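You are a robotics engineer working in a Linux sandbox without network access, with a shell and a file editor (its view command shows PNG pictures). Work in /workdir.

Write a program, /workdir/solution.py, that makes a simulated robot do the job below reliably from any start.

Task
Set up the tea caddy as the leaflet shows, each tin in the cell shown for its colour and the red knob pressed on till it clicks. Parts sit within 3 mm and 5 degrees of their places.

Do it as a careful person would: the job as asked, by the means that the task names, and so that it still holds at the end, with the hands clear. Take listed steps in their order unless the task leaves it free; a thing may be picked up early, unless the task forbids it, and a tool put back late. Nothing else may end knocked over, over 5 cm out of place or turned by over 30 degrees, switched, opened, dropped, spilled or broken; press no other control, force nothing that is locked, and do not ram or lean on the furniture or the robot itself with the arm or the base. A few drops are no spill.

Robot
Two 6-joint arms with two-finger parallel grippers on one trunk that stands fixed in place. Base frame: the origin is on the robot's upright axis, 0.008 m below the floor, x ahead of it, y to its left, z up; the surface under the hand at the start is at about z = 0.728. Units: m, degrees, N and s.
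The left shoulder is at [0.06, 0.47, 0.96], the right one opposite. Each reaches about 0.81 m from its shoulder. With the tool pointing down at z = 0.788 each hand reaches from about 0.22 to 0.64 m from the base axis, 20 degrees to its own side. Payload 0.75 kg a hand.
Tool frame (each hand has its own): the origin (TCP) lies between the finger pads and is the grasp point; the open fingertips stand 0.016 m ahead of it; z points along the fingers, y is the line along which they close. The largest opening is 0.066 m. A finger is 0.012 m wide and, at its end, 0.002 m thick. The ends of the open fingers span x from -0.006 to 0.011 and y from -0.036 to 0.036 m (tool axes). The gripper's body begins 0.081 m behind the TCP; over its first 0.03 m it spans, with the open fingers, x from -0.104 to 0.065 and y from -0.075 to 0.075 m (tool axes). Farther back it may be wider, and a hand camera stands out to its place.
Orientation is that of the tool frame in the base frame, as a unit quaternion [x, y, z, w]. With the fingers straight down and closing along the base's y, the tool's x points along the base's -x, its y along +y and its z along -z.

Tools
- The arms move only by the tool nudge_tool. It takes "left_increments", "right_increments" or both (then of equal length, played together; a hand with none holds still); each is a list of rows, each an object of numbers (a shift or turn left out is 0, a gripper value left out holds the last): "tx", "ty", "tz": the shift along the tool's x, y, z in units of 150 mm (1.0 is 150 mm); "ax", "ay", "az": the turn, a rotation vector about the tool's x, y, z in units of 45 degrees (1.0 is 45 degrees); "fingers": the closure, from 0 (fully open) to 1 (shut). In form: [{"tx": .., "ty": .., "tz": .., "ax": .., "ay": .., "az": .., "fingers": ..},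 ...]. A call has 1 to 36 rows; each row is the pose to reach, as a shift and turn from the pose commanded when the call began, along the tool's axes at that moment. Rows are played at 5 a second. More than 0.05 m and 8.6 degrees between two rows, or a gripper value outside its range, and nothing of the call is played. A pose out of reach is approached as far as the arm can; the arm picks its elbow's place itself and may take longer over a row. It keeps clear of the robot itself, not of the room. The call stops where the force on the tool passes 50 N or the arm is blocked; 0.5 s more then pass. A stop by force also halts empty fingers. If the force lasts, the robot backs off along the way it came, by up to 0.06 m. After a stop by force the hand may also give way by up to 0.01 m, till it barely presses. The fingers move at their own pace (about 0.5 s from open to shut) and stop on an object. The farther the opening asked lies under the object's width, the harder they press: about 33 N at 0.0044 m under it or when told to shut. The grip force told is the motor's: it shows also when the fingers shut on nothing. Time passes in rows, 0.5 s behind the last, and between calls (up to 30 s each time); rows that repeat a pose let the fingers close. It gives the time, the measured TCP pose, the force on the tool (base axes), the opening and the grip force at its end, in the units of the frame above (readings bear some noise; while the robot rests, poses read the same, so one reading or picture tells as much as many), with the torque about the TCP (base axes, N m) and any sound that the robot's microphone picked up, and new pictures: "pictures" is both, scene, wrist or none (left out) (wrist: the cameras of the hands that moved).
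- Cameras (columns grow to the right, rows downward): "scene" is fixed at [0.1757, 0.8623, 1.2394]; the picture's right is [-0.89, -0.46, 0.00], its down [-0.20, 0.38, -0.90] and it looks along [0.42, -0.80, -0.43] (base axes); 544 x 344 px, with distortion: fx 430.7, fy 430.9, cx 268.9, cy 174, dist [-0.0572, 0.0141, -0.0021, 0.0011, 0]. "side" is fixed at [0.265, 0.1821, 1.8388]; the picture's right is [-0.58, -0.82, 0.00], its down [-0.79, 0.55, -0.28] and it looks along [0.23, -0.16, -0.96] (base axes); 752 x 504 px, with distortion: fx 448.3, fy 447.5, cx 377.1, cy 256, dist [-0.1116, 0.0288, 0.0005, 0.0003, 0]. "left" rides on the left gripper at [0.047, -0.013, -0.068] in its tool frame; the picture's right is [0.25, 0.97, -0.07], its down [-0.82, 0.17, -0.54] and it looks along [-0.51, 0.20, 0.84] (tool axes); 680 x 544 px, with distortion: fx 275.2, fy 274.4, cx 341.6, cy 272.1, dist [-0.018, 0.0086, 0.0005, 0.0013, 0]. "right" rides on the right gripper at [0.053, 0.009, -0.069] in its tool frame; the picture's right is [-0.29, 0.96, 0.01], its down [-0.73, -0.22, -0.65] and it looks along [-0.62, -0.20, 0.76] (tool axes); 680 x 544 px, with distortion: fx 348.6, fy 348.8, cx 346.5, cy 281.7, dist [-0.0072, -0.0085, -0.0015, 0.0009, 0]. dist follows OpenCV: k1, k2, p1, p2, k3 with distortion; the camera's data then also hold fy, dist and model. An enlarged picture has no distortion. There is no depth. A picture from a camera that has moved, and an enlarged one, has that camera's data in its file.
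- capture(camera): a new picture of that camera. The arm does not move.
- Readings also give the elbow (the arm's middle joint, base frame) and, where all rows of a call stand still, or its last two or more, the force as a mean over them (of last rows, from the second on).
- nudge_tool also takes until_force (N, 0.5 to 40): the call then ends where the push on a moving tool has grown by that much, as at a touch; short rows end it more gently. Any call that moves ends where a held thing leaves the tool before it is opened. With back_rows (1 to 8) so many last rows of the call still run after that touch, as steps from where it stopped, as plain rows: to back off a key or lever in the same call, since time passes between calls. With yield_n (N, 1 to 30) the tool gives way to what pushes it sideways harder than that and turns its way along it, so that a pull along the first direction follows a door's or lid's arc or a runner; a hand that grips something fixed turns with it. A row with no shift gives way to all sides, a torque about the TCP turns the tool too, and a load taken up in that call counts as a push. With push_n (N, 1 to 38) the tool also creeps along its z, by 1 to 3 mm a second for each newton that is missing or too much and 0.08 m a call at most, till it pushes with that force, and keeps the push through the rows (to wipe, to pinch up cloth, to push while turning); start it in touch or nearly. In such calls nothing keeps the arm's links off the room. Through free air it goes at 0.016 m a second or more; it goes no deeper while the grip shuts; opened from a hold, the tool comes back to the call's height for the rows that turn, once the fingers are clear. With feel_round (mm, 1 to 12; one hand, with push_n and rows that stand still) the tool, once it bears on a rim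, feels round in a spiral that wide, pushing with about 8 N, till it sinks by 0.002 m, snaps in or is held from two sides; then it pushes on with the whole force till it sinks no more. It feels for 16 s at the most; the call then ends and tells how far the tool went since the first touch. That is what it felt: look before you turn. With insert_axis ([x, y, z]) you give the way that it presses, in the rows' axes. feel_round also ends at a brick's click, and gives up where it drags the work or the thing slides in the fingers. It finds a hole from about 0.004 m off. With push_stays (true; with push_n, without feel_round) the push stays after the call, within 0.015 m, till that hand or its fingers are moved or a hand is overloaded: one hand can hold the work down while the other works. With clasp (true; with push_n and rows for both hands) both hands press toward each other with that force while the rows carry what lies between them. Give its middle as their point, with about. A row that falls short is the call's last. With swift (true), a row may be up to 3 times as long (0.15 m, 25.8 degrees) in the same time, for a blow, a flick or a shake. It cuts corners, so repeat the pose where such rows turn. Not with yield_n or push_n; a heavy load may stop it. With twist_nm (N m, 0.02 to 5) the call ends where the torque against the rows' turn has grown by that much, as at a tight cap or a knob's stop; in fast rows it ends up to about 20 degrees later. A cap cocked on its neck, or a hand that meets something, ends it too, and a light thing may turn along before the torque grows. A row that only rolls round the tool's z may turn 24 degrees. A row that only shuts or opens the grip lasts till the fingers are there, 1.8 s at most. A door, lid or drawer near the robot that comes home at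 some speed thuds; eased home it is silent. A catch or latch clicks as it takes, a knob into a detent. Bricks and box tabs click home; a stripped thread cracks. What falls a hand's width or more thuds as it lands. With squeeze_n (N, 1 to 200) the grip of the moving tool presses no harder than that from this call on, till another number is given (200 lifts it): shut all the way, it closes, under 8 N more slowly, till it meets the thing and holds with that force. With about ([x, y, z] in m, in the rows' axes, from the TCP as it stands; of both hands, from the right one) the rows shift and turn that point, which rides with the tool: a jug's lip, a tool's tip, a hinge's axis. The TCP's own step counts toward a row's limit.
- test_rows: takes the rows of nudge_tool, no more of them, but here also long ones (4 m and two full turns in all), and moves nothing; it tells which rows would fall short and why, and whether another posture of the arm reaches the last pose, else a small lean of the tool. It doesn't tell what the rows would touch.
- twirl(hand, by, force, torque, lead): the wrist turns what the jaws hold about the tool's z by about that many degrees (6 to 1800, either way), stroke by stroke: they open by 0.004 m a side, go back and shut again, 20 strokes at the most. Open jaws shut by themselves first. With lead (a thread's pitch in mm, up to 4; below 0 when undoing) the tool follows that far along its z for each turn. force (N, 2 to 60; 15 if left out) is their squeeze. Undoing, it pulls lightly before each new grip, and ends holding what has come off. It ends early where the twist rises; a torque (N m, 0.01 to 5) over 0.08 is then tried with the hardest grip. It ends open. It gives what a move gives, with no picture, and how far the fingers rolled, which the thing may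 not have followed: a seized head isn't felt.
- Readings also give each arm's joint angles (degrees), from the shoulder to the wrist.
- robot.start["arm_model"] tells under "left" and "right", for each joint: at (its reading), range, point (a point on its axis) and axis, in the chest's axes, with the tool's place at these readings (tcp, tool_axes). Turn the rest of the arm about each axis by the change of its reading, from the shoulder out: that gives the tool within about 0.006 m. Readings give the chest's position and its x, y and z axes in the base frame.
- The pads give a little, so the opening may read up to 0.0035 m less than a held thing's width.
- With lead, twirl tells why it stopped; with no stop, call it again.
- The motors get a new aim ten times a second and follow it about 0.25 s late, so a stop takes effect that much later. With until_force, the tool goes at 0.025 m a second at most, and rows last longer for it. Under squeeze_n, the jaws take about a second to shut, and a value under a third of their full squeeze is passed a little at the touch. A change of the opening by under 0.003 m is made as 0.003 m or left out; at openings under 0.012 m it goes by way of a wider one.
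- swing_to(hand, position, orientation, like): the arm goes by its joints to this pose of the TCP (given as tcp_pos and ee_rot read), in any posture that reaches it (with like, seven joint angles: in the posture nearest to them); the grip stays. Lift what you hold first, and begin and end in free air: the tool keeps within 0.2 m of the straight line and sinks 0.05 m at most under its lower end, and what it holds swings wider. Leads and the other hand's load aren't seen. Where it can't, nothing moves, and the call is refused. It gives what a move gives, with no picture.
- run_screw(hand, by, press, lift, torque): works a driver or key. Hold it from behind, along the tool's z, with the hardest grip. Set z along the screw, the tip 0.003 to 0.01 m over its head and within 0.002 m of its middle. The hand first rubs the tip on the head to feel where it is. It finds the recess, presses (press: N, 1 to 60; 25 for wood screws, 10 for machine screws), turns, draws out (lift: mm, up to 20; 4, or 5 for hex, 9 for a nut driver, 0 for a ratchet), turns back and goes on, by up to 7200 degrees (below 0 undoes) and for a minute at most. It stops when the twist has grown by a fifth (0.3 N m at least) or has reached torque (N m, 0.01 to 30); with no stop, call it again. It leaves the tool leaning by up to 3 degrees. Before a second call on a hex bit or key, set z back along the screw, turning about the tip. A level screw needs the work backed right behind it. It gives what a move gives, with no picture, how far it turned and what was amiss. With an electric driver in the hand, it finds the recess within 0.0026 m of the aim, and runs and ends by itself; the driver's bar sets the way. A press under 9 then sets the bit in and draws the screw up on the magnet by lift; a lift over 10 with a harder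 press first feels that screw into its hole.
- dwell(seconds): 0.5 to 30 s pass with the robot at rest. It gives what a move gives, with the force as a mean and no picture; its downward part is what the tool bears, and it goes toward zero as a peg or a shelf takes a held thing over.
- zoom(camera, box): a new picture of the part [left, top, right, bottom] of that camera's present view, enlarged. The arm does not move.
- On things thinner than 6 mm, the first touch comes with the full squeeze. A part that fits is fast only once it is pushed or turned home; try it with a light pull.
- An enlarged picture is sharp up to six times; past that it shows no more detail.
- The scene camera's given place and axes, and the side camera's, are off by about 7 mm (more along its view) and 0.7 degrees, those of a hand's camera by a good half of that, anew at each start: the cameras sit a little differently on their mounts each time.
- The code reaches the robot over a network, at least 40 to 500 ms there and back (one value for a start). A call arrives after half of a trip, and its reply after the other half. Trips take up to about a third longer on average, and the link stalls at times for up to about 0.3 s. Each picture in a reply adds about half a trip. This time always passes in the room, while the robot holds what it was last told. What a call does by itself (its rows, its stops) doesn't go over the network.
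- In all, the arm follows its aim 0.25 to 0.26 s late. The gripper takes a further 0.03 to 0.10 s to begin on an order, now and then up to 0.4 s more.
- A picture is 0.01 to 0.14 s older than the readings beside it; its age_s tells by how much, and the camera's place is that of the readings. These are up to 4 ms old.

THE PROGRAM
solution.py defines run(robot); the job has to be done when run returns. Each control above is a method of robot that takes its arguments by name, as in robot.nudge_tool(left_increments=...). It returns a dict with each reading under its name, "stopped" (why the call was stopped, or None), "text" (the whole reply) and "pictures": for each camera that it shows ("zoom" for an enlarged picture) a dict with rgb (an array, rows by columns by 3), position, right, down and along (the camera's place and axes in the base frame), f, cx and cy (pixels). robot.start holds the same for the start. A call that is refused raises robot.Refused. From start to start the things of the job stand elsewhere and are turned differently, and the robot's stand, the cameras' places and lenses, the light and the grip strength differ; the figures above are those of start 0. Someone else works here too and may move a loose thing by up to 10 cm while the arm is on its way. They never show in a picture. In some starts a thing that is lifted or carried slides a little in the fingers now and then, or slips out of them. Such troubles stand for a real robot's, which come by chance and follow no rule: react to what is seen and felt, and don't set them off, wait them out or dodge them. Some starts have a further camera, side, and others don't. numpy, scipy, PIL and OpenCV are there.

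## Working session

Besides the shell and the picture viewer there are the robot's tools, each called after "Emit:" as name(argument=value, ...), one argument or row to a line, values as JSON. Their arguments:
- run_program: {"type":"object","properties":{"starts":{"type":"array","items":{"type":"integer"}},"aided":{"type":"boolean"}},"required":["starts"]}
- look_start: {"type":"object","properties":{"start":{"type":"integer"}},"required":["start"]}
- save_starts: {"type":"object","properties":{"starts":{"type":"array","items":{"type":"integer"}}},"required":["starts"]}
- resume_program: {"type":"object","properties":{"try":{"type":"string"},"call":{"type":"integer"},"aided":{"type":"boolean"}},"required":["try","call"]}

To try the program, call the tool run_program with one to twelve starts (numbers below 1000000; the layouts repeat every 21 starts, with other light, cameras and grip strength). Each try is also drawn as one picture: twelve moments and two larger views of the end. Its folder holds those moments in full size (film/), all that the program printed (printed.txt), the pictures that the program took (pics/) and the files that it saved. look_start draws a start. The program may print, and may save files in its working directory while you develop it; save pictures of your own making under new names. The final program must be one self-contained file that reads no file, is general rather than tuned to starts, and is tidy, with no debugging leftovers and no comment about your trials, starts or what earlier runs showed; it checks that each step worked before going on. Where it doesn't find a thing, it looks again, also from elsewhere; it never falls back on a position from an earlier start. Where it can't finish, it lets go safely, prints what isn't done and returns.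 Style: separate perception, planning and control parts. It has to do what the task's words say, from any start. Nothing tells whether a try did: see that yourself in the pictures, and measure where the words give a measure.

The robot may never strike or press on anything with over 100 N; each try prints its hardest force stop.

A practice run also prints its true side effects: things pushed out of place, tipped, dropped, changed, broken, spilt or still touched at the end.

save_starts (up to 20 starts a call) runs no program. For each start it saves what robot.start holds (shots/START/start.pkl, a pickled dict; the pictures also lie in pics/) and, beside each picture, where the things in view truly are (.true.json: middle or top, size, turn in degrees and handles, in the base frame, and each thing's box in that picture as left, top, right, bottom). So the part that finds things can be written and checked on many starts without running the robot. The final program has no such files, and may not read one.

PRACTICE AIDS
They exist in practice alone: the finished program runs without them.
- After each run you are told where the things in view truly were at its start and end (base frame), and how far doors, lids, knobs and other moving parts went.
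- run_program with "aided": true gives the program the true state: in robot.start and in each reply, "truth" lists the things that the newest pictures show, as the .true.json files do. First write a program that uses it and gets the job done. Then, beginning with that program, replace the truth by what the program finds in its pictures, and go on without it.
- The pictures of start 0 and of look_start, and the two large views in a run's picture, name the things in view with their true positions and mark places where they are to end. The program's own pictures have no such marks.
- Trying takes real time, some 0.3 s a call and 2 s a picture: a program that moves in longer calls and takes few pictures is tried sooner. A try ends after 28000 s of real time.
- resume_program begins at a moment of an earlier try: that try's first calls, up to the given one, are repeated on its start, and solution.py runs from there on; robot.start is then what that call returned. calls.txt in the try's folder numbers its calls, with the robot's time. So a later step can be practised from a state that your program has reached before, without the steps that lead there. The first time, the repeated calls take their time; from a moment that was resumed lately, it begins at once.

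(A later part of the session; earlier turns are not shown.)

View /workdir/v/a.png

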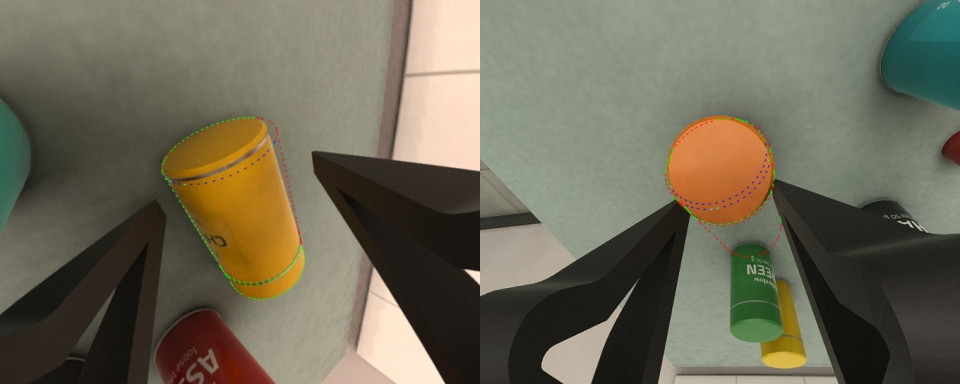

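```bash
cd /workdir && cat dev/plan.json && diff -r src bak/24 | head -150; ls bak; cmp solution.py bak/solution_066.py && echo same
```

```text
{"1": {"steps": [7, 8, 10], "topple": [["black", -55, 0]]}, "16": {"steps": [7], "topple": [["orange", 55, 0]]}, "18": {"steps": [13], "topple": [["yellow", -55, 12]]}, "19": {"steps": [7], "topple": [["orange", -55, 18]]}}diff -r src/d_kinematics.py bak/24/d_kinematics.py
80c80
<         if reach > UPPER_ARM + FOREARM:
---
>         if reach > REACH:
diff -r src/h_planning.py bak/24/h_planning.py
339,346d338
< def end_grips(tin, short):
<     """Grips near either end of a lying tin; they stop so far (m) short of its axis, which gains reach but not hold."""
<     top = TIN_HEIGHT * MM * tin.scale
<     return [(abs(lean - 90) / 90, pose(turn(Z * roll * DEG)) @ pinch(height * Z - side * short * X, 0, side * lean))
<             for height, leans in ((top - 18 * MM, (55, 70, 85, 100)), (18 * MM, (80, 95, 110, 125)))
<             for lean, side, roll in itertools.product(leans, (-1, 1), (0, 5, 10))]
< 
< 
471c463
< def parking_moves(planner, arm, part, arms, avoid=(), count=6, grips=None):
---
> def parking_moves(planner, arm, part, arms, avoid=(), count=6):
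480c472
<                              9 if part.upright else 12, grips)
---
>                              9 if part.upright else 12)
499,500c491,492
<     def direct(hand, grips):
<         return parking_moves(planner, hand, part, {hand, *users}, avoid, grips=grips)
---
>     def direct(hand):
>         return parking_moves(planner, hand, part, {hand, *users}, avoid)
502c494
<     def clearing(hand, grips):
---
>     def clearing(hand):
505c497
<         if not hand.held and planner.choose(hand, part, grips, [source_of(part, small)]):
---
>         if not hand.held and planner.choose(hand, part, grips_on(part), [source_of(part, small)]):
511,518c503,506
<     choices = [grips_on(part)]
<     if part.shape is TIN and not part.upright and not arm.held:
<         choices += [end_grips(part, short * MM) for short in (0, 4, 8)]
<     for grips, way, hand in itertools.product(choices, (direct, clearing), hands):
<         move = next(way(hand, grips), None)
<         if move:
<             return move
<     raise Trouble(f"the hands can't get at the {part.name}")
---
>     move = next(itertools.chain(*map(direct, hands), *map(clearing, hands)), None)
>     if move is None:
>         raise Trouble(f"the hands can't get at the {part.name}")
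>     return move
1
10
11
12
13
14
15
16
17
17pre
18
19
2
20
21
22
23
24
3
4
5
6
7
8
9
solution_036.py
solution_047.py
solution_054.py
solution_060.py
solution_062.py
solution_065.py
solution_066.py
same
```

```bash
cd /workdir && cat dev/mockall.sh && cat build.py && cat dev/m066.py
```

```text
cd /workdir/dev; python3 mock.py 0 1 2 3 4 5 6 7 8 9 > /tmp/m1.txt 2>&1 & python3 mock.py 10 11 12 13 14 15 16 17 18 19 > /tmp/m2.txt 2>&1; wait; cat /tmp/m1.txt /tmp/m2.txt | sed -E 's/([a-z ]{4,6} [0-9]+ \[[^]]*\]; )*([a-z ]{4,6} [0-9]+) \[[^]]*\];/\2/'
import glob,sys
s=''.join(open(f).read() for f in sorted(glob.glob('/workdir/src/*.py')))
open('/workdir/dev/sol.py','w').write(s); compile(s,'sol','exec')
if sys.argv[1:]==['final']: open('/workdir/solution.py','w').write(s)
else: open('/workdir/solution.py','w').write("import sys; sys.path.insert(0,'/workdir/dev')\nfrom live import run\n")
print(len(s.splitlines()),'lines')
import numpy as np
# caddy, 3 shorts, long, card, assam, green, chamomile, mint, rooibos, berry, jasmine, chai, handle, knob (x y in mm)
D={423:"299 21 294 -40 294 21 294 82 294 20 364 21 264 113 263 51 263 -9 264 -71 324 111 324 53 323 -10 324 -70 293 18 293 170",
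424:"303 19 297 -50 298 18 298 87 298 18 376 18 264 120 264 53 263 -15 261 -83 332 121 332 52 331 -15 330 -84 296 15 298 185",
425:"287 24 281 -41 281 24 280 89 280 24 357 24 249 121 247 55 249 -9 249 -73 313 122 314 56 314 -9 315 -75 280 21 279 184",
426:"289 21 284 -42 284 21 283 84 284 20 356 23 252 115 251 51 253 -10 254 -72 315 116 314 53 316 -10 315 -72 283 18 282 175",
427:"278 20 273 -40 273 20 272 80 273 20 345 22 241 112 243 50 243 -10 243 -69 303 111 302 51 304 -10 304 -70 273 17 272 168",
428:"304 21 298 -46 298 21 298 87 298 20 375 21 266 120 264 54 265 -13 264 -78 332 121 331 54 333 -13 330 -79 298 17 298 184",
429:"278 2 271 -67 272 2 273 70 272 2 351 1 239 104 237 37 237 -32 237 -100 306 104 307 36 305 -32 303 -102 271 -2 273 169",
430:"275 20 269 -43 269 20 270 84 270 20 343 19 239 115 239 52 238 -12 236 -75 302 116 301 52 301 -11 300 -74 269 17 270 175",
431:"280 18 273 -52 274 18 275 86 274 18 355 17 242 122 241 53 240 -16 238 -85 310 119 309 52 308 -18 307 -84 273 14 277 186",
432:"284 18 277 -52 278 18 279 88 277 18 359 16 246 124 244 52 243 -15 243 -85 314 121 313 53 311 -17 310 -87 277 15 280 189",
433:"295 20 289 -45 289 20 289 86 289 20 365 20 258 119 257 53 257 -13 256 -78 322 118 322 54 323 -12 322 -78 288 17 288 181"}
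for k,s in D.items():
    P=np.array(s.split(),float).reshape(-1,2); o=P[1:5].mean(0); sc=(P[3,1]-P[1,1])/130
    A=np.vstack([P[1:5],P[14:]+(0.4,0)]); a=np.polyfit(A[:,1],A[:,0],1)[0]
    L=(P-o)@np.array([[1,a],[-a,1]])
    cells=np.array([(x,y) for x in(-32.5,32.5) for y in (97.5,32.5,-32.5,-97.5)])*sc
    e=np.linalg.norm(L[6:14]-cells,axis=1)
    print(k,'scale %.3f'%sc,'tins max %.1f'%e.max(),'card',np.round(L[5]-(76*sc,0),1),'handle y %.1f'%L[14,1],'knob %.1f'%(L[15,1]-L[14,1]-162.5*sc))
```

```bash
cd /workdir && echo '{}' > dev/plan.json && python3 build.py && cp bak/solution_066.py solution.py && (time bash dev/mockall.sh) 2>&1 | cut -c1-220; cmp solution.py bak/solution_066.py && echo same
```

```text
3184 lines
## 0 l 47 lean 21 r 21 lean 0 DONE 381 sim 840s calls 381 cpu 16s
## 1 l 38 lean 14 r 17 lean 0 DONE 417 sim 934s calls 417 cpu 18s
## 2 l 46 lean 21 r 22 lean 0 DONE 391 sim 861s calls 391 cpu 18s
## 3 l 24 lean 14 r 19 lean 0 DONE 398 sim 843s calls 398 cpu 19s
## 4 l 25 lean 0 r 23 lean 0 DONE 406 sim 864s calls 406 cpu 16s
## 5 l 52 lean 28 r 26 lean 0 DONE 405 sim 859s calls 405 cpu 18s
## 6 l 42 lean 21 r 25 lean 0 DONE 415 sim 893s calls 415 cpu 20s
## 7 l 26 lean 21 r 25 lean 10 DONE 395 sim 866s calls 395 cpu 20s
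## 8 l 45 lean 28 r 22 lean 0 DONE 417 sim 883s calls 417 cpu 17s
## 9 l 18 lean 7 r 26 lean 0 DONE 391 sim 843s calls 391 cpu 17s
## 10 l 34 lean 21 r 25 lean 0 DONE 390 sim 817s calls 390 cpu 16s
## 11 l 34 lean 14 r 30 lean 0 DONE 411 sim 867s calls 411 cpu 16s
## 12 l 45 lean 21 r 18 lean 0 DONE 394 sim 833s calls 394 cpu 17s
## 13 l 41 lean 28 r 23 lean 0 DONE 408 sim 874s calls 408 cpu 17s
## 14 l 22 lean 7 r 26 lean 0 DONE 392 sim 831s calls 392 cpu 18s
## 15 l 41 lean 21 r 23 lean 0 DONE 387 sim 839s calls 387 cpu 19s
## 16 l 34 lean 21 r 20 lean 0 DONE 398 sim 845s calls 398 cpu 19s
## 17 9  caddy unseen. take<pick<slide<bring_caddy<prep| GAVE UP sim 23s calls 12 cpu 3s
## 18 l 35 lean 21 r 24 lean 0 DONE 402 sim 853s calls 402 cpu 18s
## 19 l 24 lean 7 r 26 lean 0 DONE 394 sim 828s calls 394 cpu 19s

real	3m0.855s
user	5m38.896s
sys	0m1.197s
same
```

```bash
cd /workdir && sed -n 290,525p src/h_planning.py
```

```text
    """A slide after which both hands reach the caddy's posts better."""
    return plan_drawing(planner, caddy, lambda ghost: max(
        norm(ghost.at(-arm.chain.side * LENGTH, 0, HOLE) - arm.chain.shoulder) for arm in planner.arms))


def plan_drawing_away(planner, caddy, part):
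    """A slide of the caddy that leaves room for the fingers round a part that has fallen beside it."""
    return plan_drawing(planner, caddy, lambda ghost: max(0.09 - ghost.distance(part.middle[None])[0], 0))


def plan_drawing_clear(planner, arm, part):
    """A slide that brings the middle of a fallen rod or divider out into the open, within this hand's reach."""
    others = np.vstack(planner.obstacles(ignore=[part]).skins)[:, :2]

    def awkwardness(ghost):
        room = np.linalg.norm(others - ghost.middle[:2], axis=1).min()
        return 2 * max(0.1 - room, 0) + max(abs(norm(ghost.middle - arm.chain.shoulder) - 0.5) - 0.1, 0)

    return plan_drawing(planner, part, awkwardness)


def post_grips(caddy, end):
    x = end * (LENGTH + POST / 2) * MM * caddy.scale
    return [((lean / 35) ** 2 + 0.3 * (azimuth % 180 == 0),
             pinch(np.array([x, 0, 118 * MM * caddy.scale]), azimuth, lean))
            for azimuth in (0, 90, 180, 270) for lean in range(-70, 71, 7)]


def grips_on(part):
    """The ways to hold a part, as pairs of a cost and the tool's pose in the part's frame."""
    top = part.shape.vertices[:, 2].max() * part.scale
    if part.shape in (TIN, KNOB):
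        depth = (18 if part.shape is TIN else 11) * MM
        if part.upright:
            outermost = [(6.5, pinch((top - 0.7 * depth) * Z - np.sign(lean) * thickness_of(part) / 6 * X, 0, lean))
                         for lean in (-91, -84, -70, -63, 63, 70, 84, 91)]
            return [((lean / 35) ** 2, pinch((top - depth) * Z, 0, lean)) for lean in range(-84, 85, 7)] + outermost
        return [(abs(lean) / 90, pinch(np.interp(abs(lean), (70, 110), (top - depth, depth)) * Z, 0, lean))
                for lean in range(-175, 180, 10)]
    places = {SHORT: [(19, 14, 0.5), (30, 14, 0.75), (40, 14, 1), (44, 11, 1.3)], CARD: [(0, 14, 0), (25, 14, 0.6)],
              LONG: [(19, 14, 0.5), (30, 14, 0.75), (19, 9, 1.2), (85, 14, 6)]}[part.shape]
    # The camera is best over a plate's longer part, but on the long divider that puts the motor close to a post.
    preference = 0.7 if part.shape is LONG else -0.2
    return [(cost + (lean / 30) ** 2 + max(preference * np.sign(x * np.cos(azimuth * DEG)), 0),
             pinch(np.array([x * MM, 0, top - depth * MM]), azimuth, lean))
            for aside, depth, cost in places for x in sorted({-aside, aside})
            for azimuth in (0, 180) for lean in (*range(-56, 57, 8), -4, 4)]


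def end_grips(tin, short):
    """Grips near either end of a lying tin; they stop so far (m) short of its axis, which gains reach but not hold."""
    top = TIN_HEIGHT * MM * tin.scale
    return [(abs(lean - 90) / 90, pose(turn(Z * roll * DEG)) @ pinch(height * Z - side * short * X, 0, side * lean))
            for height, leans in ((top - 18 * MM, (55, 70, 85, 100)), (18 * MM, (80, 95, 110, 125)))
            for lean, side, roll in itertools.product(leans, (-1, 1), (0, 5, 10))]


def bottom_grips(plate):
    return [(cost + 1, plate.flipped(pose()) @ grip) for cost, grip in grips_on(plate)]


def edge_grips(plate, farthest=56):
    """Grips across the height of a divider that lies flat on either face, up to so many mm from its middle."""
    places = [x for x in (24, 42, 56, 90, 120) if x <= min(farthest, plate.shape.vertices[:, 0].max() / MM)]
    return [(x / 40 + (lean / 30) ** 2,
             pose(turn(face * X * np.pi / 2), (plate.shape.centre + end * x * MM * X) * plate.scale)
             @ pinch(np.zeros(3), azimuth, lean))
            for x, end, face, azimuth, lean in itertools.product(places, (-1, 1), (-1, 1), (0, 180), range(-48, 49, 8))]


def grasp_pose(part, grip):
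    """The tool's pose for this grip. A plate in a slot is taken upright however it seems to lean, or it would wedge."""
    T, normal = part.T @ grip, part.T[:3, 1]
    lean, slotted = np.arcsin(np.clip(normal[2], -1, 1)), part.parent and part.parent.shape in (RACK, CADDY)
    if part.shape in (SHORT, LONG, CARD) and abs(lean) < (20 if slotted else 6) * DEG:
        T[:3, :3] = turn(-lean * unit(np.cross(normal, Z))) @ T[:3, :3]
    return T


def thickness_of(part, grip=pose()):
    """What lies between the pads, with the tool at this pose in the part's frame."""
    plate = DIVIDER_HEIGHT if abs(grip[2, 1]) > 0.7 else PLATE
    size = {TIN: 2 * TIN_RADIUS, KNOB: 2 * KNOB_RADIUS, ROD: 2 * ROD_RADIUS, RACK: 12, CADDY: 10}.get(part.shape, plate)
    return size * MM * part.scale


def twins(part, T):
    """The poses in which a part looks the same as at T."""
    return spun(T, 24 if isinstance(part.shape, Turned) else 1 if part.shape is CARD else 2)


def source_of(part, ignore=()):
    rise, room = {LONG: (85, 8), TIN: (45, 22), KNOB: (45, 24), ROD: (45, 20)}.get(part.shape, (40, 8))
    if part.parent is not None and part.parent.shape is CADDY:
        rise, room = 65, 8
    return Station(twins(part, part.T), rise * MM * Z, min(thickness_of(part) + room * MM, OPENING), ignore)


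class Move:
    """A planned pick and place."""

    def __init__(self, arm, part, stations, plan):
        self.arm, self.part, self.source, self.target = arm, part, stations[0], stations[-1]
        self.cost, self.grip, self.poses = plan


def needed(move, part):
    """The move, where the work can't go on without one."""
    if not move:
        raise Trouble(f"no grip for the {part.name}")
    return move


def plan_move(planner, arm, part, target, bound=20.0, grips=None):
    """A move of the part to the target; a part that is in the hand keeps its grip."""
    if arm.held is part:
        stations, grips = [target], [(0, inverse(part.local))]
    else:
        stations, grips = [source_of(part), target], grips or grips_on(part)
    plan = planner.choose(arm, part, grips, stations, bound)
    return plan and Move(arm, part, stations, plan)


def plan_lift(planner, plate):
    """The best grip by which a fallen plate can be lifted, with nothing else between the fingers, if there is one."""
    best, by_faces = None, grips_on(plate) + bottom_grips(plate)
    ways = [(by_faces, T) for T in spun(plate.T, 2)] + [(edge_grips(plate), plate.T)] * (plate.shape is not CARD)
    for arm, (grips, T) in itertools.product(planner.arms, ways):
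        stations = [Station([T], 50 * MM * Z, min(thickness_of(plate, grips[0][1]) + room * MM, OPENING))
                    for room in (14, 4)]
        plan = planner.choose(arm, plate, grips, stations, best.cost if best else 24)
        best = Move(arm, plate, stations, plan) if plan else best
    return best


def plan_exchange(planner, giver, taker, grips, *onward):
    """The taker's move with the giver's plate, from a pose in the air between the arms to any onward stations."""
    plate, edge, best = giver.held, -np.sign(grips[0][1][2, 2]), None
    obstacles = planner.obstacles(ignore=[plate])
    for rise, yaw, roll in itertools.product((0.2, 0.27), range(0, 360, 30), (-45, 45, -65, 65, -25, 25, -85, 85)):
        T = (pose(turn(Z * yaw * DEG) @ turn(X * roll * DEG), (0.45, 0, planner.world.table + rise))
             @ shift(-plate.shape.centre))
        if giver.chain.strain(T @ inverse(plate.local)) < 0.8:
            offering = planner.ghost(giver, T @ inverse(plate.local), min(giver.width + 16 * MM, OPENING))
            if obstacles.gap([plate.copy_at(T), *offering.outer], 25 * MM) > 20 * MM:
                stations = [Station([T], 45 * MM * edge * T[:3, 2], 24 * MM, crowd=offering.bodies), *onward]
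                plan = planner.choose(taker, plate, grips, stations, best.cost if best else 20)
                best = Move(taker, plate, stations, plan) if plan else best
    return best


def free_spots(planner, part, arms, avoid=()):
    """Places on the table that these arms reach and that leave room round the part, the best first."""
    world = planner.world
    grid = np.array([(x, y, world.table + 15 * MM)
                     for x in np.arange(0.3, 0.63, 0.02) for y in np.arange(-0.5, 0.5, 0.02)])
    others = [b for b in [*world.known, *avoid] if b is not part and b.parent is None]
    room = np.min([np.linalg.norm((grid[:, None] - b.outside(b.shape.skin))[..., :2], axis=2).min(1)
                   for b in others], axis=0)
    reach = np.max([np.linalg.norm((grid - arm.chain.shoulder)[:, :2], axis=1) for arm in arms], axis=0)
    cost = (np.maximum(0.1 - room, 0) / 0.03) ** 2 + (np.maximum(np.abs(reach - 0.46) - 0.08, 0) / 0.05) ** 2
    cost += np.linalg.norm(grid - part.middle, axis=1) + 100 * (room < 0.045)
    while cost.min() < 100:
        spot = grid[np.argmin(cost)]
        yield shift((*spot[:2], world.table))
        cost += 100 * (np.linalg.norm(grid - spot, axis=1) < 0.05)


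def plan_laying(planner, arm, avoid=()):
    """The tool's pose in which its load, as it is held now, touches the table and nothing else."""
    part, obstacles = arm.held, planner.obstacles(arm, crowd=avoid)
    obstacles.floor -= 6 * MM
    for spot in free_spots(planner, part, [arm], avoid):
        way = shift(spot[:3, 3] - (*part.middle[:2], part.bottom))
        goal = way @ arm.tool.T
        if (arm.chain.strain(goal) < 1
                and obstacles.gap([part.copy_at(way @ part.T), *planner.ghost(arm, goal).outer], 6 * MM) > 5 * MM):
            return goal
    return None


def parking_moves(planner, arm, part, arms, avoid=(), count=6, grips=None):
    """Moves that stand the part on a free spot; failing that, a fallen part is laid there, its top toward the arm."""
    width = min(thickness_of(part) + 20 * MM, OPENING)
    laid = shift(thickness_of(part) / 2 * Z) @ LYING @ shift(-part.shape.centre * part.scale)
    for turns in [()] if part.upright else [(), (-30, 0, 30), (-90, -60, 60, 90), (-150, -120, 120, 150, 180)]:
        for spot in itertools.islice(free_spots(planner, part, arms, avoid), count):
            toward = np.arctan2(*(arm.chain.shoulder - spot[:3, 3])[1::-1])
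            poses = [T for yaw in turns for T in spun(spot @ pose(turn(Z * (toward + yaw * DEG))) @ laid)]
            move = plan_move(planner, arm, part, Station(poses or spun(spot), 45 * MM * Z, width),
                             9 if part.upright else 12, grips)
            if move:
                yield move


def plan_handover(planner, giver, taker, part, target):
    """The giver's move to the spot from which the taker can best bring the part to the target."""
    def cost(move):
        stand = part.T, part.parent
        part.put(move.poses[-1])
        onward = plan_move(planner, taker, part, target, 10)
        part.put(*stand)
        return move.cost + 2 * onward.cost if onward else np.inf

    return min(parking_moves(planner, giver, part, planner.arms, count=14), key=cost, default=None)


def plan_access(planner, arm, part, users, avoid=()):
    """A move, by this hand or else the other, that parks the part or one of the loose things that are in the way."""
    def direct(hand, grips):
        return parking_moves(planner, hand, part, {hand, *users}, avoid, grips=grips)

    def clearing(hand, grips):
        toward = unit((hand.chain.shoulder - part.p) * (1, 1, 0))
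        lane = [part.copy_at(shift(part.p + far * toward)) for far in (0, 0.06, 0.12, 0.18)]
        if not hand.held and planner.choose(hand, part, grips, [source_of(part, small)]):
            for other in sorted(small, key=lambda b: norm(b.p - lane[1].p) + 0.1 * planner.whim())[:3]:
                yield from parking_moves(planner, hand, other, [hand], [*avoid, *lane])

    small = [b for b in planner.world.small if b is not part]
    hands = [arm, *(other for other in planner.arms if other is not arm and not (other.held or arm.held))]
    choices = [grips_on(part)]
    if part.shape is TIN and not part.upright and not arm.held:
        choices += [end_grips(part, short * MM) for short in (0, 4, 8)]
    for grips, way, hand in itertools.product(choices, (direct, clearing), hands):
        move = next(way(hand, grips), None)
        if move:
            return move
    raise Trouble(f"the hands can't get at the {part.name}")


def sliding_grips(body):
    """Grips on a flat divider's edges, the rod, a rail of the rack, or a wall or post of the caddy."""
    if body.shape in (SHORT, LONG):
        return edge_grips(body, np.inf)
    if body.shape is ROD:
```

```bash
cd /workdir && cp -r src bak/25 && cp dev/plan069.json dev/plan.json && python3 build.py && cat solution.py && grep -n "topple" -A32 dev/hooks.py dev/live.py | head -120; for s in 1 16 18 19; do echo "== $s"; grep -v "^ " runs/069_start$s/printed.txt | tail -12 | cut -c1-200; done
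```

```text
3184 lines
import sys; sys.path.insert(0,'/workdir/dev')
from live import run
dev/live.py:28:        for d in CFG.get('topple',[]):
dev/live.py-29-            t=arm.held
dev/live.py-30-            if t and d[0] in t.name and 'withdraw' in st:
dev/live.py:31:                CFG['topple'].remove(d); ax=unit((t.p-arm.chain.shoulder)*(1,1,0)); pv=t.p+np.sign(d[1])*thickness_of(t)/2*np.cross(ax,Z); log('TESTTOPPLE',d)
dev/live.py-32-                o=max([k for k in range(-10,d[2]+1) if arm.chain.strain(shift(k*MM*ax+.008*Z)@arm.tool.T)<1],default=0)
dev/live.py-33-                _follow(rig,{arm:arm.line(shift(o*MM*ax+.008*Z)@arm.tool.T)}); _follow(rig,{arm:arm.line(arm.tool.T@pose(turn(Z*d[1]*DEG)))})
dev/live.py-34-                rig.grip({arm:.066}); _follow(rig,{arm:arm.line(shift(.05*Z-.05*ax)@arm.tool.T)}); rig.grip({arm:0}); raise Stopped('TEST '+d[0][:4])
dev/live.py-35-        for d in CFG.get('drop',[]):
dev/live.py-36-            if arm.held and d[0] in arm.held.name and d[1] in st:
dev/live.py-37-                CFG['drop'].remove(d); _follow(rig,{arm:path[:max(1,int(len(path)*d[2]))]}); log('TESTDROP',d,v(arm.held.middle/MM))
dev/live.py-38-                rig.grip({arm:min(arm.width+.012,.066)}); rig.grip({arm:0}); raise Stopped('TEST '+d[0][:4])
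dev/live.py-39-    for d in CFG.get('drop',[]):
dev/live.py-40-        if d[0]=='caddy' and st[-2]=='carry':
dev/live.py-41-            d[3]-=1
dev/live.py-42-            if d[3]<0:
dev/live.py-43-                CFG['drop'].remove(d); _follow(rig,{a:p[:max(1,int(len(p)*d[2]))] for a,p in paths.items()}); arm=getattr(rig,d[1]); log('TESTDROP',d)
dev/live.py-44-                rig.grip({arm:.03}); rig.grip({arm:0}); raise Stopped('TEST')
dev/live.py-45-    _follow(rig,paths,widths)
dev/live.py-46-Rig.follow=follow
dev/live.py-47-def a_locate(s,r,c,b,l):
dev/live.py-48-    if G.pics and G.n>40: pickle.dump((s.views,b,s.world,c),open(f'loc_{G.n:04d}.pkl','wb')); mont([draw(x,bodies=[b],scene=s.world.known) for x in s.views],3,f'loc_{G.n:04d}.jpg')
dev/live.py-49-wrapm(Search,"locate",a_locate,lambda s,b,l:b.T)
dev/live.py-50-_feed=Rig.feed
dev/live.py-51-def feed(rig,arm,goal,way,*a,**k):
dev/live.py-52-    if CFG.get('ram') and sys._getframe(1).f_code.co_name=='lead_through':
dev/live.py-53-        d=CFG.pop('ram'); log('TESTRAM',d); rig.follow({arm:arm.line(shift(-.011*Z-.002*way)@arm.tool.T)})
dev/live.py-54-        return rig.play({arm:arm.aims_for(arm.line(shift(d*MM*way)@arm.tool.T,3*MM))})
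dev/live.py-55-    return _feed(rig,arm,goal,way,*a,**k)
dev/live.py-56-Rig.feed=feed
dev/live.py-57-def run(robot):
dev/live.py-58-    P,job,step=begin(robot); mock=type(robot).__name__=='Mock'
dev/live.py-59-    try:
dev/live.py-60-        if step==0: job.attempt(job.survey); job.world.caddy.put(job.world.caddy.T@shift(CFG.get('alias',0)*MM*X))
dev/live.py-61-        if step<=1: job.plan=[(n,getattr(a,'func',a).__name__,getattr(a,'args',()),p) for n,a,p in job.steps()]
dev/live.py-62-        for k in range(max(step,1),len(job.plan)+1):
dev/live.py-63-            if k not in CFG.get('steps',[k]): continue
== 1
233 a pose was out of reach. play<follow<move_by<withdraw<fet| DONE 259 JUDGE n=4 worst black tin 1.6 tinbelief 1.3
== 16
98 TEST oran. move_by<withdraw<fetch<lower_tin| 105  hands can't get at the orange tin. plan_access<plan_small<lower_tin| 112  hands can't get at the orange tin. plan_access<plan_small<lower_tin| 121 
== 18
94 DROP play<follow<carry<bring_caddy<pr| 148 a pose was out of reach. play<follow<move_by<withdraw<fet| 152 DROP play<follow<travel<hover<fetch<l| LY 701 92° off7| 174  yellow tin unseen. take<pick<f
== 19
95 TEST oran. move_by<withdraw<fetch<lower_tin| 102  hands can't get at the orange tin. plan_access<plan_small<lower_tin| 109  hands can't get at the orange tin. plan_access<plan_small<lower_tin| 118 
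```

```bash
cd /workdir && cat dev/plan.json && cat solution.py | head -3 && ls runs | tail -5
```

```text
{"1": {"steps": [7, 8, 10], "topple": [["black", -55, 0]]}, "16": {"steps": [7], "topple": [["orange", 55, 0]]}, "18": {"steps": [13], "topple": [["yellow", -55, 12]]}, "19": {"steps": [7], "topple": [["orange", -55, 18]]}}import sys; sys.path.insert(0,'/workdir/dev')
from live import run
068_start8
069_start1
069_start16
069_start18
069_start19
```

Emit:
run_program(
  starts=[1,18,19],
  aided=true,
)

```text
start 1: the program ran to its end; ended at 364 s after 234 calls; force stops 0; side effects: none; picture: runs/070_start1/film.png
truly, at the start (base frame, m): tea caddy middle [0.593, 0.037, 0.805], turned -91.0 degrees; short divider middle [0.523, 0.42, 0.754], turned -117.0 degrees; short divider middle [0.561, 0.4, 0.754], turned -117.0 degrees; short divider middle [0.599, 0.381, 0.754], turned -117.0 degrees; long divider middle [0.637, 0.362, 0.754], turned -117.0 degrees; tea menu card middle [0.674, 0.342, 0.791], turned -117.0 degrees; assam tea tin middle [0.357, -0.154, 0.767], turned -141.0 degrees; green tea tin middle [0.743, -0.331, 0.767], turned -86.0 degrees; chamomile tea tin middle [0.618, -0.352, 0.767], turned -73.0 degrees; mint tea tin middle [0.415, -0.393, 0.767], turned -149.0 degrees; rooibos tea tin middle [0.672, -0.25, 0.767], turned -117.0 degrees; berry tea tin middle [0.578, -0.204, 0.767], turned -79.0 degrees; jasmine tea tin middle [0.587, -0.277, 0.767], turned -167.0 degrees; chai tea tin middle [0.717, -0.165, 0.767], turned -96.0 degrees; caddy handle middle [0.435, 0.049, 0.747], turned 11.0 degrees; handle knob middle [0.492, -0.157, 0.733], turned -127.0 degrees
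truly, at the end (base frame, m): tea caddy middle [0.288, 0.017, 0.805], turned -91.0 degrees; short divider middle [0.523, 0.42, 0.754], turned -117.0 degrees; short divider middle [0.561, 0.4, 0.754], turned -117.0 degrees; short divider middle [0.599, 0.381, 0.754], turned -117.0 degrees; long divider middle [0.637, 0.362, 0.754], turned -117.0 degrees; tea menu card middle [0.674, 0.342, 0.791], turned -117.0 degrees; assam tea tin middle [0.395, -0.222, 0.767], turned -156.0 degrees; green tea tin middle [0.743, -0.331, 0.767], turned -86.0 degrees; chamomile tea tin middle [0.618, -0.352, 0.767], turned -73.0 degrees; mint tea tin middle [0.415, -0.393, 0.767], turned -149.0 degrees; rooibos tea tin middle [0.315, 0.119, 0.775], turned -72.0 degrees; berry tea tin middle [0.317, 0.05, 0.775], turned -79.0 degrees; jasmine tea tin middle [0.587, -0.277, 0.767], turned -167.0 degrees; chai tea tin middle [0.315, -0.088, 0.775], turned -171.0 degrees; caddy handle middle [0.435, 0.049, 0.747], turned 11.0 degrees; handle knob middle [0.492, -0.157, 0.733], turned -127.0 degrees
207 a pose was out of reach. play<follow<move_by<withdraw<fet| DONE 230 JUDGE n=4 worst orange tin 2.4 tinbelief 1.1

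start 18: the program ran to its end; ended at 291 s after 171 calls; force stops 0; side effects: none; picture: runs/070_start18/film.png
truly, at the start (base frame, m): tea caddy middle [0.575, 0.031, 0.793], turned -91.0 degrees; short divider middle [0.505, 0.352, 0.744], turned -85.0 degrees; short divider middle [0.544, 0.356, 0.744], turned -85.0 degrees; short divider middle [0.584, 0.359, 0.744], turned -85.0 degrees; long divider middle [0.624, 0.357, 0.744], turned -86.0 degrees; tea menu card middle [0.664, 0.365, 0.78], turned -85.0 degrees; assam tea tin middle [0.682, -0.363, 0.757], turned -132.0 degrees; green tea tin middle [0.437, -0.389, 0.757], turned -142.0 degrees; chamomile tea tin middle [0.709, -0.188, 0.757], turned -34.0 degrees; mint tea tin middle [0.634, -0.217, 0.757], turned -97.0 degrees; rooibos tea tin middle [0.51, -0.365, 0.757], turned -86.0 degrees; berry tea tin middle [0.496, -0.253, 0.757], turned -66.0 degrees; jasmine tea tin middle [0.335, -0.244, 0.757], turned -120.0 degrees; chai tea tin middle [0.611, -0.333, 0.757], turned -72.0 degrees; caddy handle middle [0.424, 0.015, 0.738], turned -173.0 degrees; handle knob middle [0.306, -0.024, 0.725], turned -73.0 degrees
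truly, at the end (base frame, m): tea caddy middle [0.287, 0.018, 0.793], turned -90.0 degrees; short divider middle [0.505, 0.352, 0.744], turned -85.0 degrees; short divider middle [0.544, 0.356, 0.744], turned -85.0 degrees; short divider middle [0.584, 0.359, 0.744], turned -85.0 degrees; long divider middle [0.624, 0.357, 0.744], turned -86.0 degrees; tea menu card middle [0.664, 0.365, 0.78], turned -85.0 degrees; assam tea tin middle [0.682, -0.363, 0.757], turned -132.0 degrees; green tea tin middle [0.437, -0.389, 0.757], turned -142.0 degrees; chamomile tea tin middle [0.25, -0.015, 0.765], turned 112.0 degrees; mint tea tin middle [0.634, -0.217, 0.757], turned -97.0 degrees; rooibos tea tin middle [0.51, -0.365, 0.757], turned -86.0 degrees; berry tea tin middle [0.496, -0.253, 0.757], turned -66.0 degrees; jasmine tea tin middle [0.335, -0.244, 0.757], turned -120.0 degrees; chai tea tin middle [0.611, -0.333, 0.757], turned -72.0 degrees; caddy handle middle [0.424, 0.015, 0.738], turned -173.0 degrees; handle knob middle [0.495, -0.5, 0.725], turned -95.0 degrees
54 DROP play<follow<travel<hover<fetch<p| 84  caddy unseen. track<size_up<reach_for<carry<br| 147 a pose was out of reach. play<follow<move_by<withdraw<fet| DONE 167 JUDGE n=2 worst yellow tin 0.7 tinbelief 0.1

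start 19: the program ran to its end; ended at 372 s after 240 calls; force stops 0; side effects: none; picture: runs/070_start19/film.png
truly, at the start (base frame, m): tea caddy middle [0.572, -0.029, 0.796], turned -95.0 degrees; short divider middle [0.417, 0.301, 0.75], turned -114.0 degrees; short divider middle [0.455, 0.298, 0.75], turned -114.0 degrees; short divider middle [0.49, 0.282, 0.75], turned -114.0 degrees; long divider middle [0.524, 0.267, 0.75], turned -114.0 degrees; tea menu card middle [0.558, 0.252, 0.783], turned -114.0 degrees; assam tea tin middle [0.744, -0.302, 0.762], turned -92.0 degrees; green tea tin middle [0.571, -0.458, 0.762], turned -139.0 degrees; chamomile tea tin middle [0.643, -0.437, 0.762], turned -32.0 degrees; mint tea tin middle [0.398, -0.338, 0.762], turned -95.0 degrees; rooibos tea tin middle [0.687, -0.161, 0.762], turned -73.0 degrees; berry tea tin middle [0.62, -0.247, 0.762], turned -38.0 degrees; jasmine tea tin middle [0.296, -0.3, 0.762], turned -113.0 degrees; chai tea tin middle [0.532, -0.336, 0.762], turned -114.0 degrees; caddy handle middle [0.415, -0.02, 0.744], turned -172.0 degrees; handle knob middle [0.466, -0.291, 0.732], turned -81.0 degrees
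truly, at the end (base frame, m): tea caddy middle [0.281, 0.026, 0.796], turned -89.0 degrees; short divider middle [0.417, 0.301, 0.75], turned -114.0 degrees; short divider middle [0.455, 0.298, 0.75], turned -114.0 degrees; short divider middle [0.49, 0.282, 0.75], turned -114.0 degrees; long divider middle [0.524, 0.267, 0.75], turned -114.0 degrees; tea menu card middle [0.558, 0.252, 0.783], turned -114.0 degrees; assam tea tin middle [0.744, -0.302, 0.762], turned -92.0 degrees; green tea tin middle [0.571, -0.458, 0.762], turned -139.0 degrees; chamomile tea tin middle [0.643, -0.437, 0.762], turned -32.0 degrees; mint tea tin middle [0.398, -0.338, 0.762], turned -95.0 degrees; rooibos tea tin middle [0.304, 0.118, 0.769], turned 133.0 degrees; berry tea tin middle [0.62, -0.247, 0.762], turned -38.0 degrees; jasmine tea tin middle [0.296, -0.3, 0.762], turned -113.0 degrees; chai tea tin middle [0.532, -0.336, 0.762], turned -114.0 degrees; caddy handle middle [0.415, -0.02, 0.744], turned -172.0 degrees; handle knob middle [0.466, -0.291, 0.732], turned -81.0 degrees
96 TEST oran. move_by<withdraw<fetch<lower_tin| LY 723 109° off4| DONE 236 JUDGE n=2 worst orange tin 0.8 tinbelief 0.1
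```

```bash
cd /workdir && echo '{}' > dev/plan.json && python3 build.py final && python3 -m py_compile solution.py && awk 'length>120' solution.py | wc -l && cp solution.py bak/solution_071.py && (python3 -m pyflakes solution.py 2>&1 | head) ; grep -n "open(\|import \|pickle\|truth" solution.py | head -30; ls runs | sed 's/.*start//' | sort -n | uniq | tr '\n' ' '
```

```text
3184 lines
0
python3.13: No module named pyflakes
13:import contextlib
14:import itertools
15:import os
16:from collections import Counter
17:from functools import cache, partial
21:import cv2
22:import numpy as np
23:from scipy.ndimage import gaussian_filter
24:from scipy.optimize import least_squares, linear_sum_assignment
25:from scipy.spatial import ConvexHull
26:from scipy.spatial.transform import Rotation
0 1 2 3 4 5 6 7 8 9 10 11 12 13 14 15 16 17 18 19 21 42 63 84 105 106 108 110 111 113 114 117 119 120 122 124 126 128 130 133 137 139 149 150 151 154 155 157 158 160 162 163 165 210 211 213 215 216 219 222 224 227 229 232 233 234 235 237 238 239 241 242 244 247 249 252 253 254 256 257 258 261 264 266 267 269 271 273 274 275 276 277 279 280 281 283 284 286 289 294 296 297 299 301 303 305 306 308 309 311 312 316 318 319 321 323 324 325 327 328 331 332 334 336 337 338 339 340 341 342 343 344 345 346 347 348 349 350 351 352 353 354 355 356 357 358 359 360 361 362 363 364 365 366 367 368 369 370 371 372 373 374 375 376 377 378 379 380 381 382 383 384 385 386 387 388 389 390 391 392 393 394 395 396 397 398 399 400 401 402 403 404 405 410 411 412 413 414 415 416 417 418 419 420 421 422 423 424 425 426 427 428 429 430 431 432 433 442 
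```

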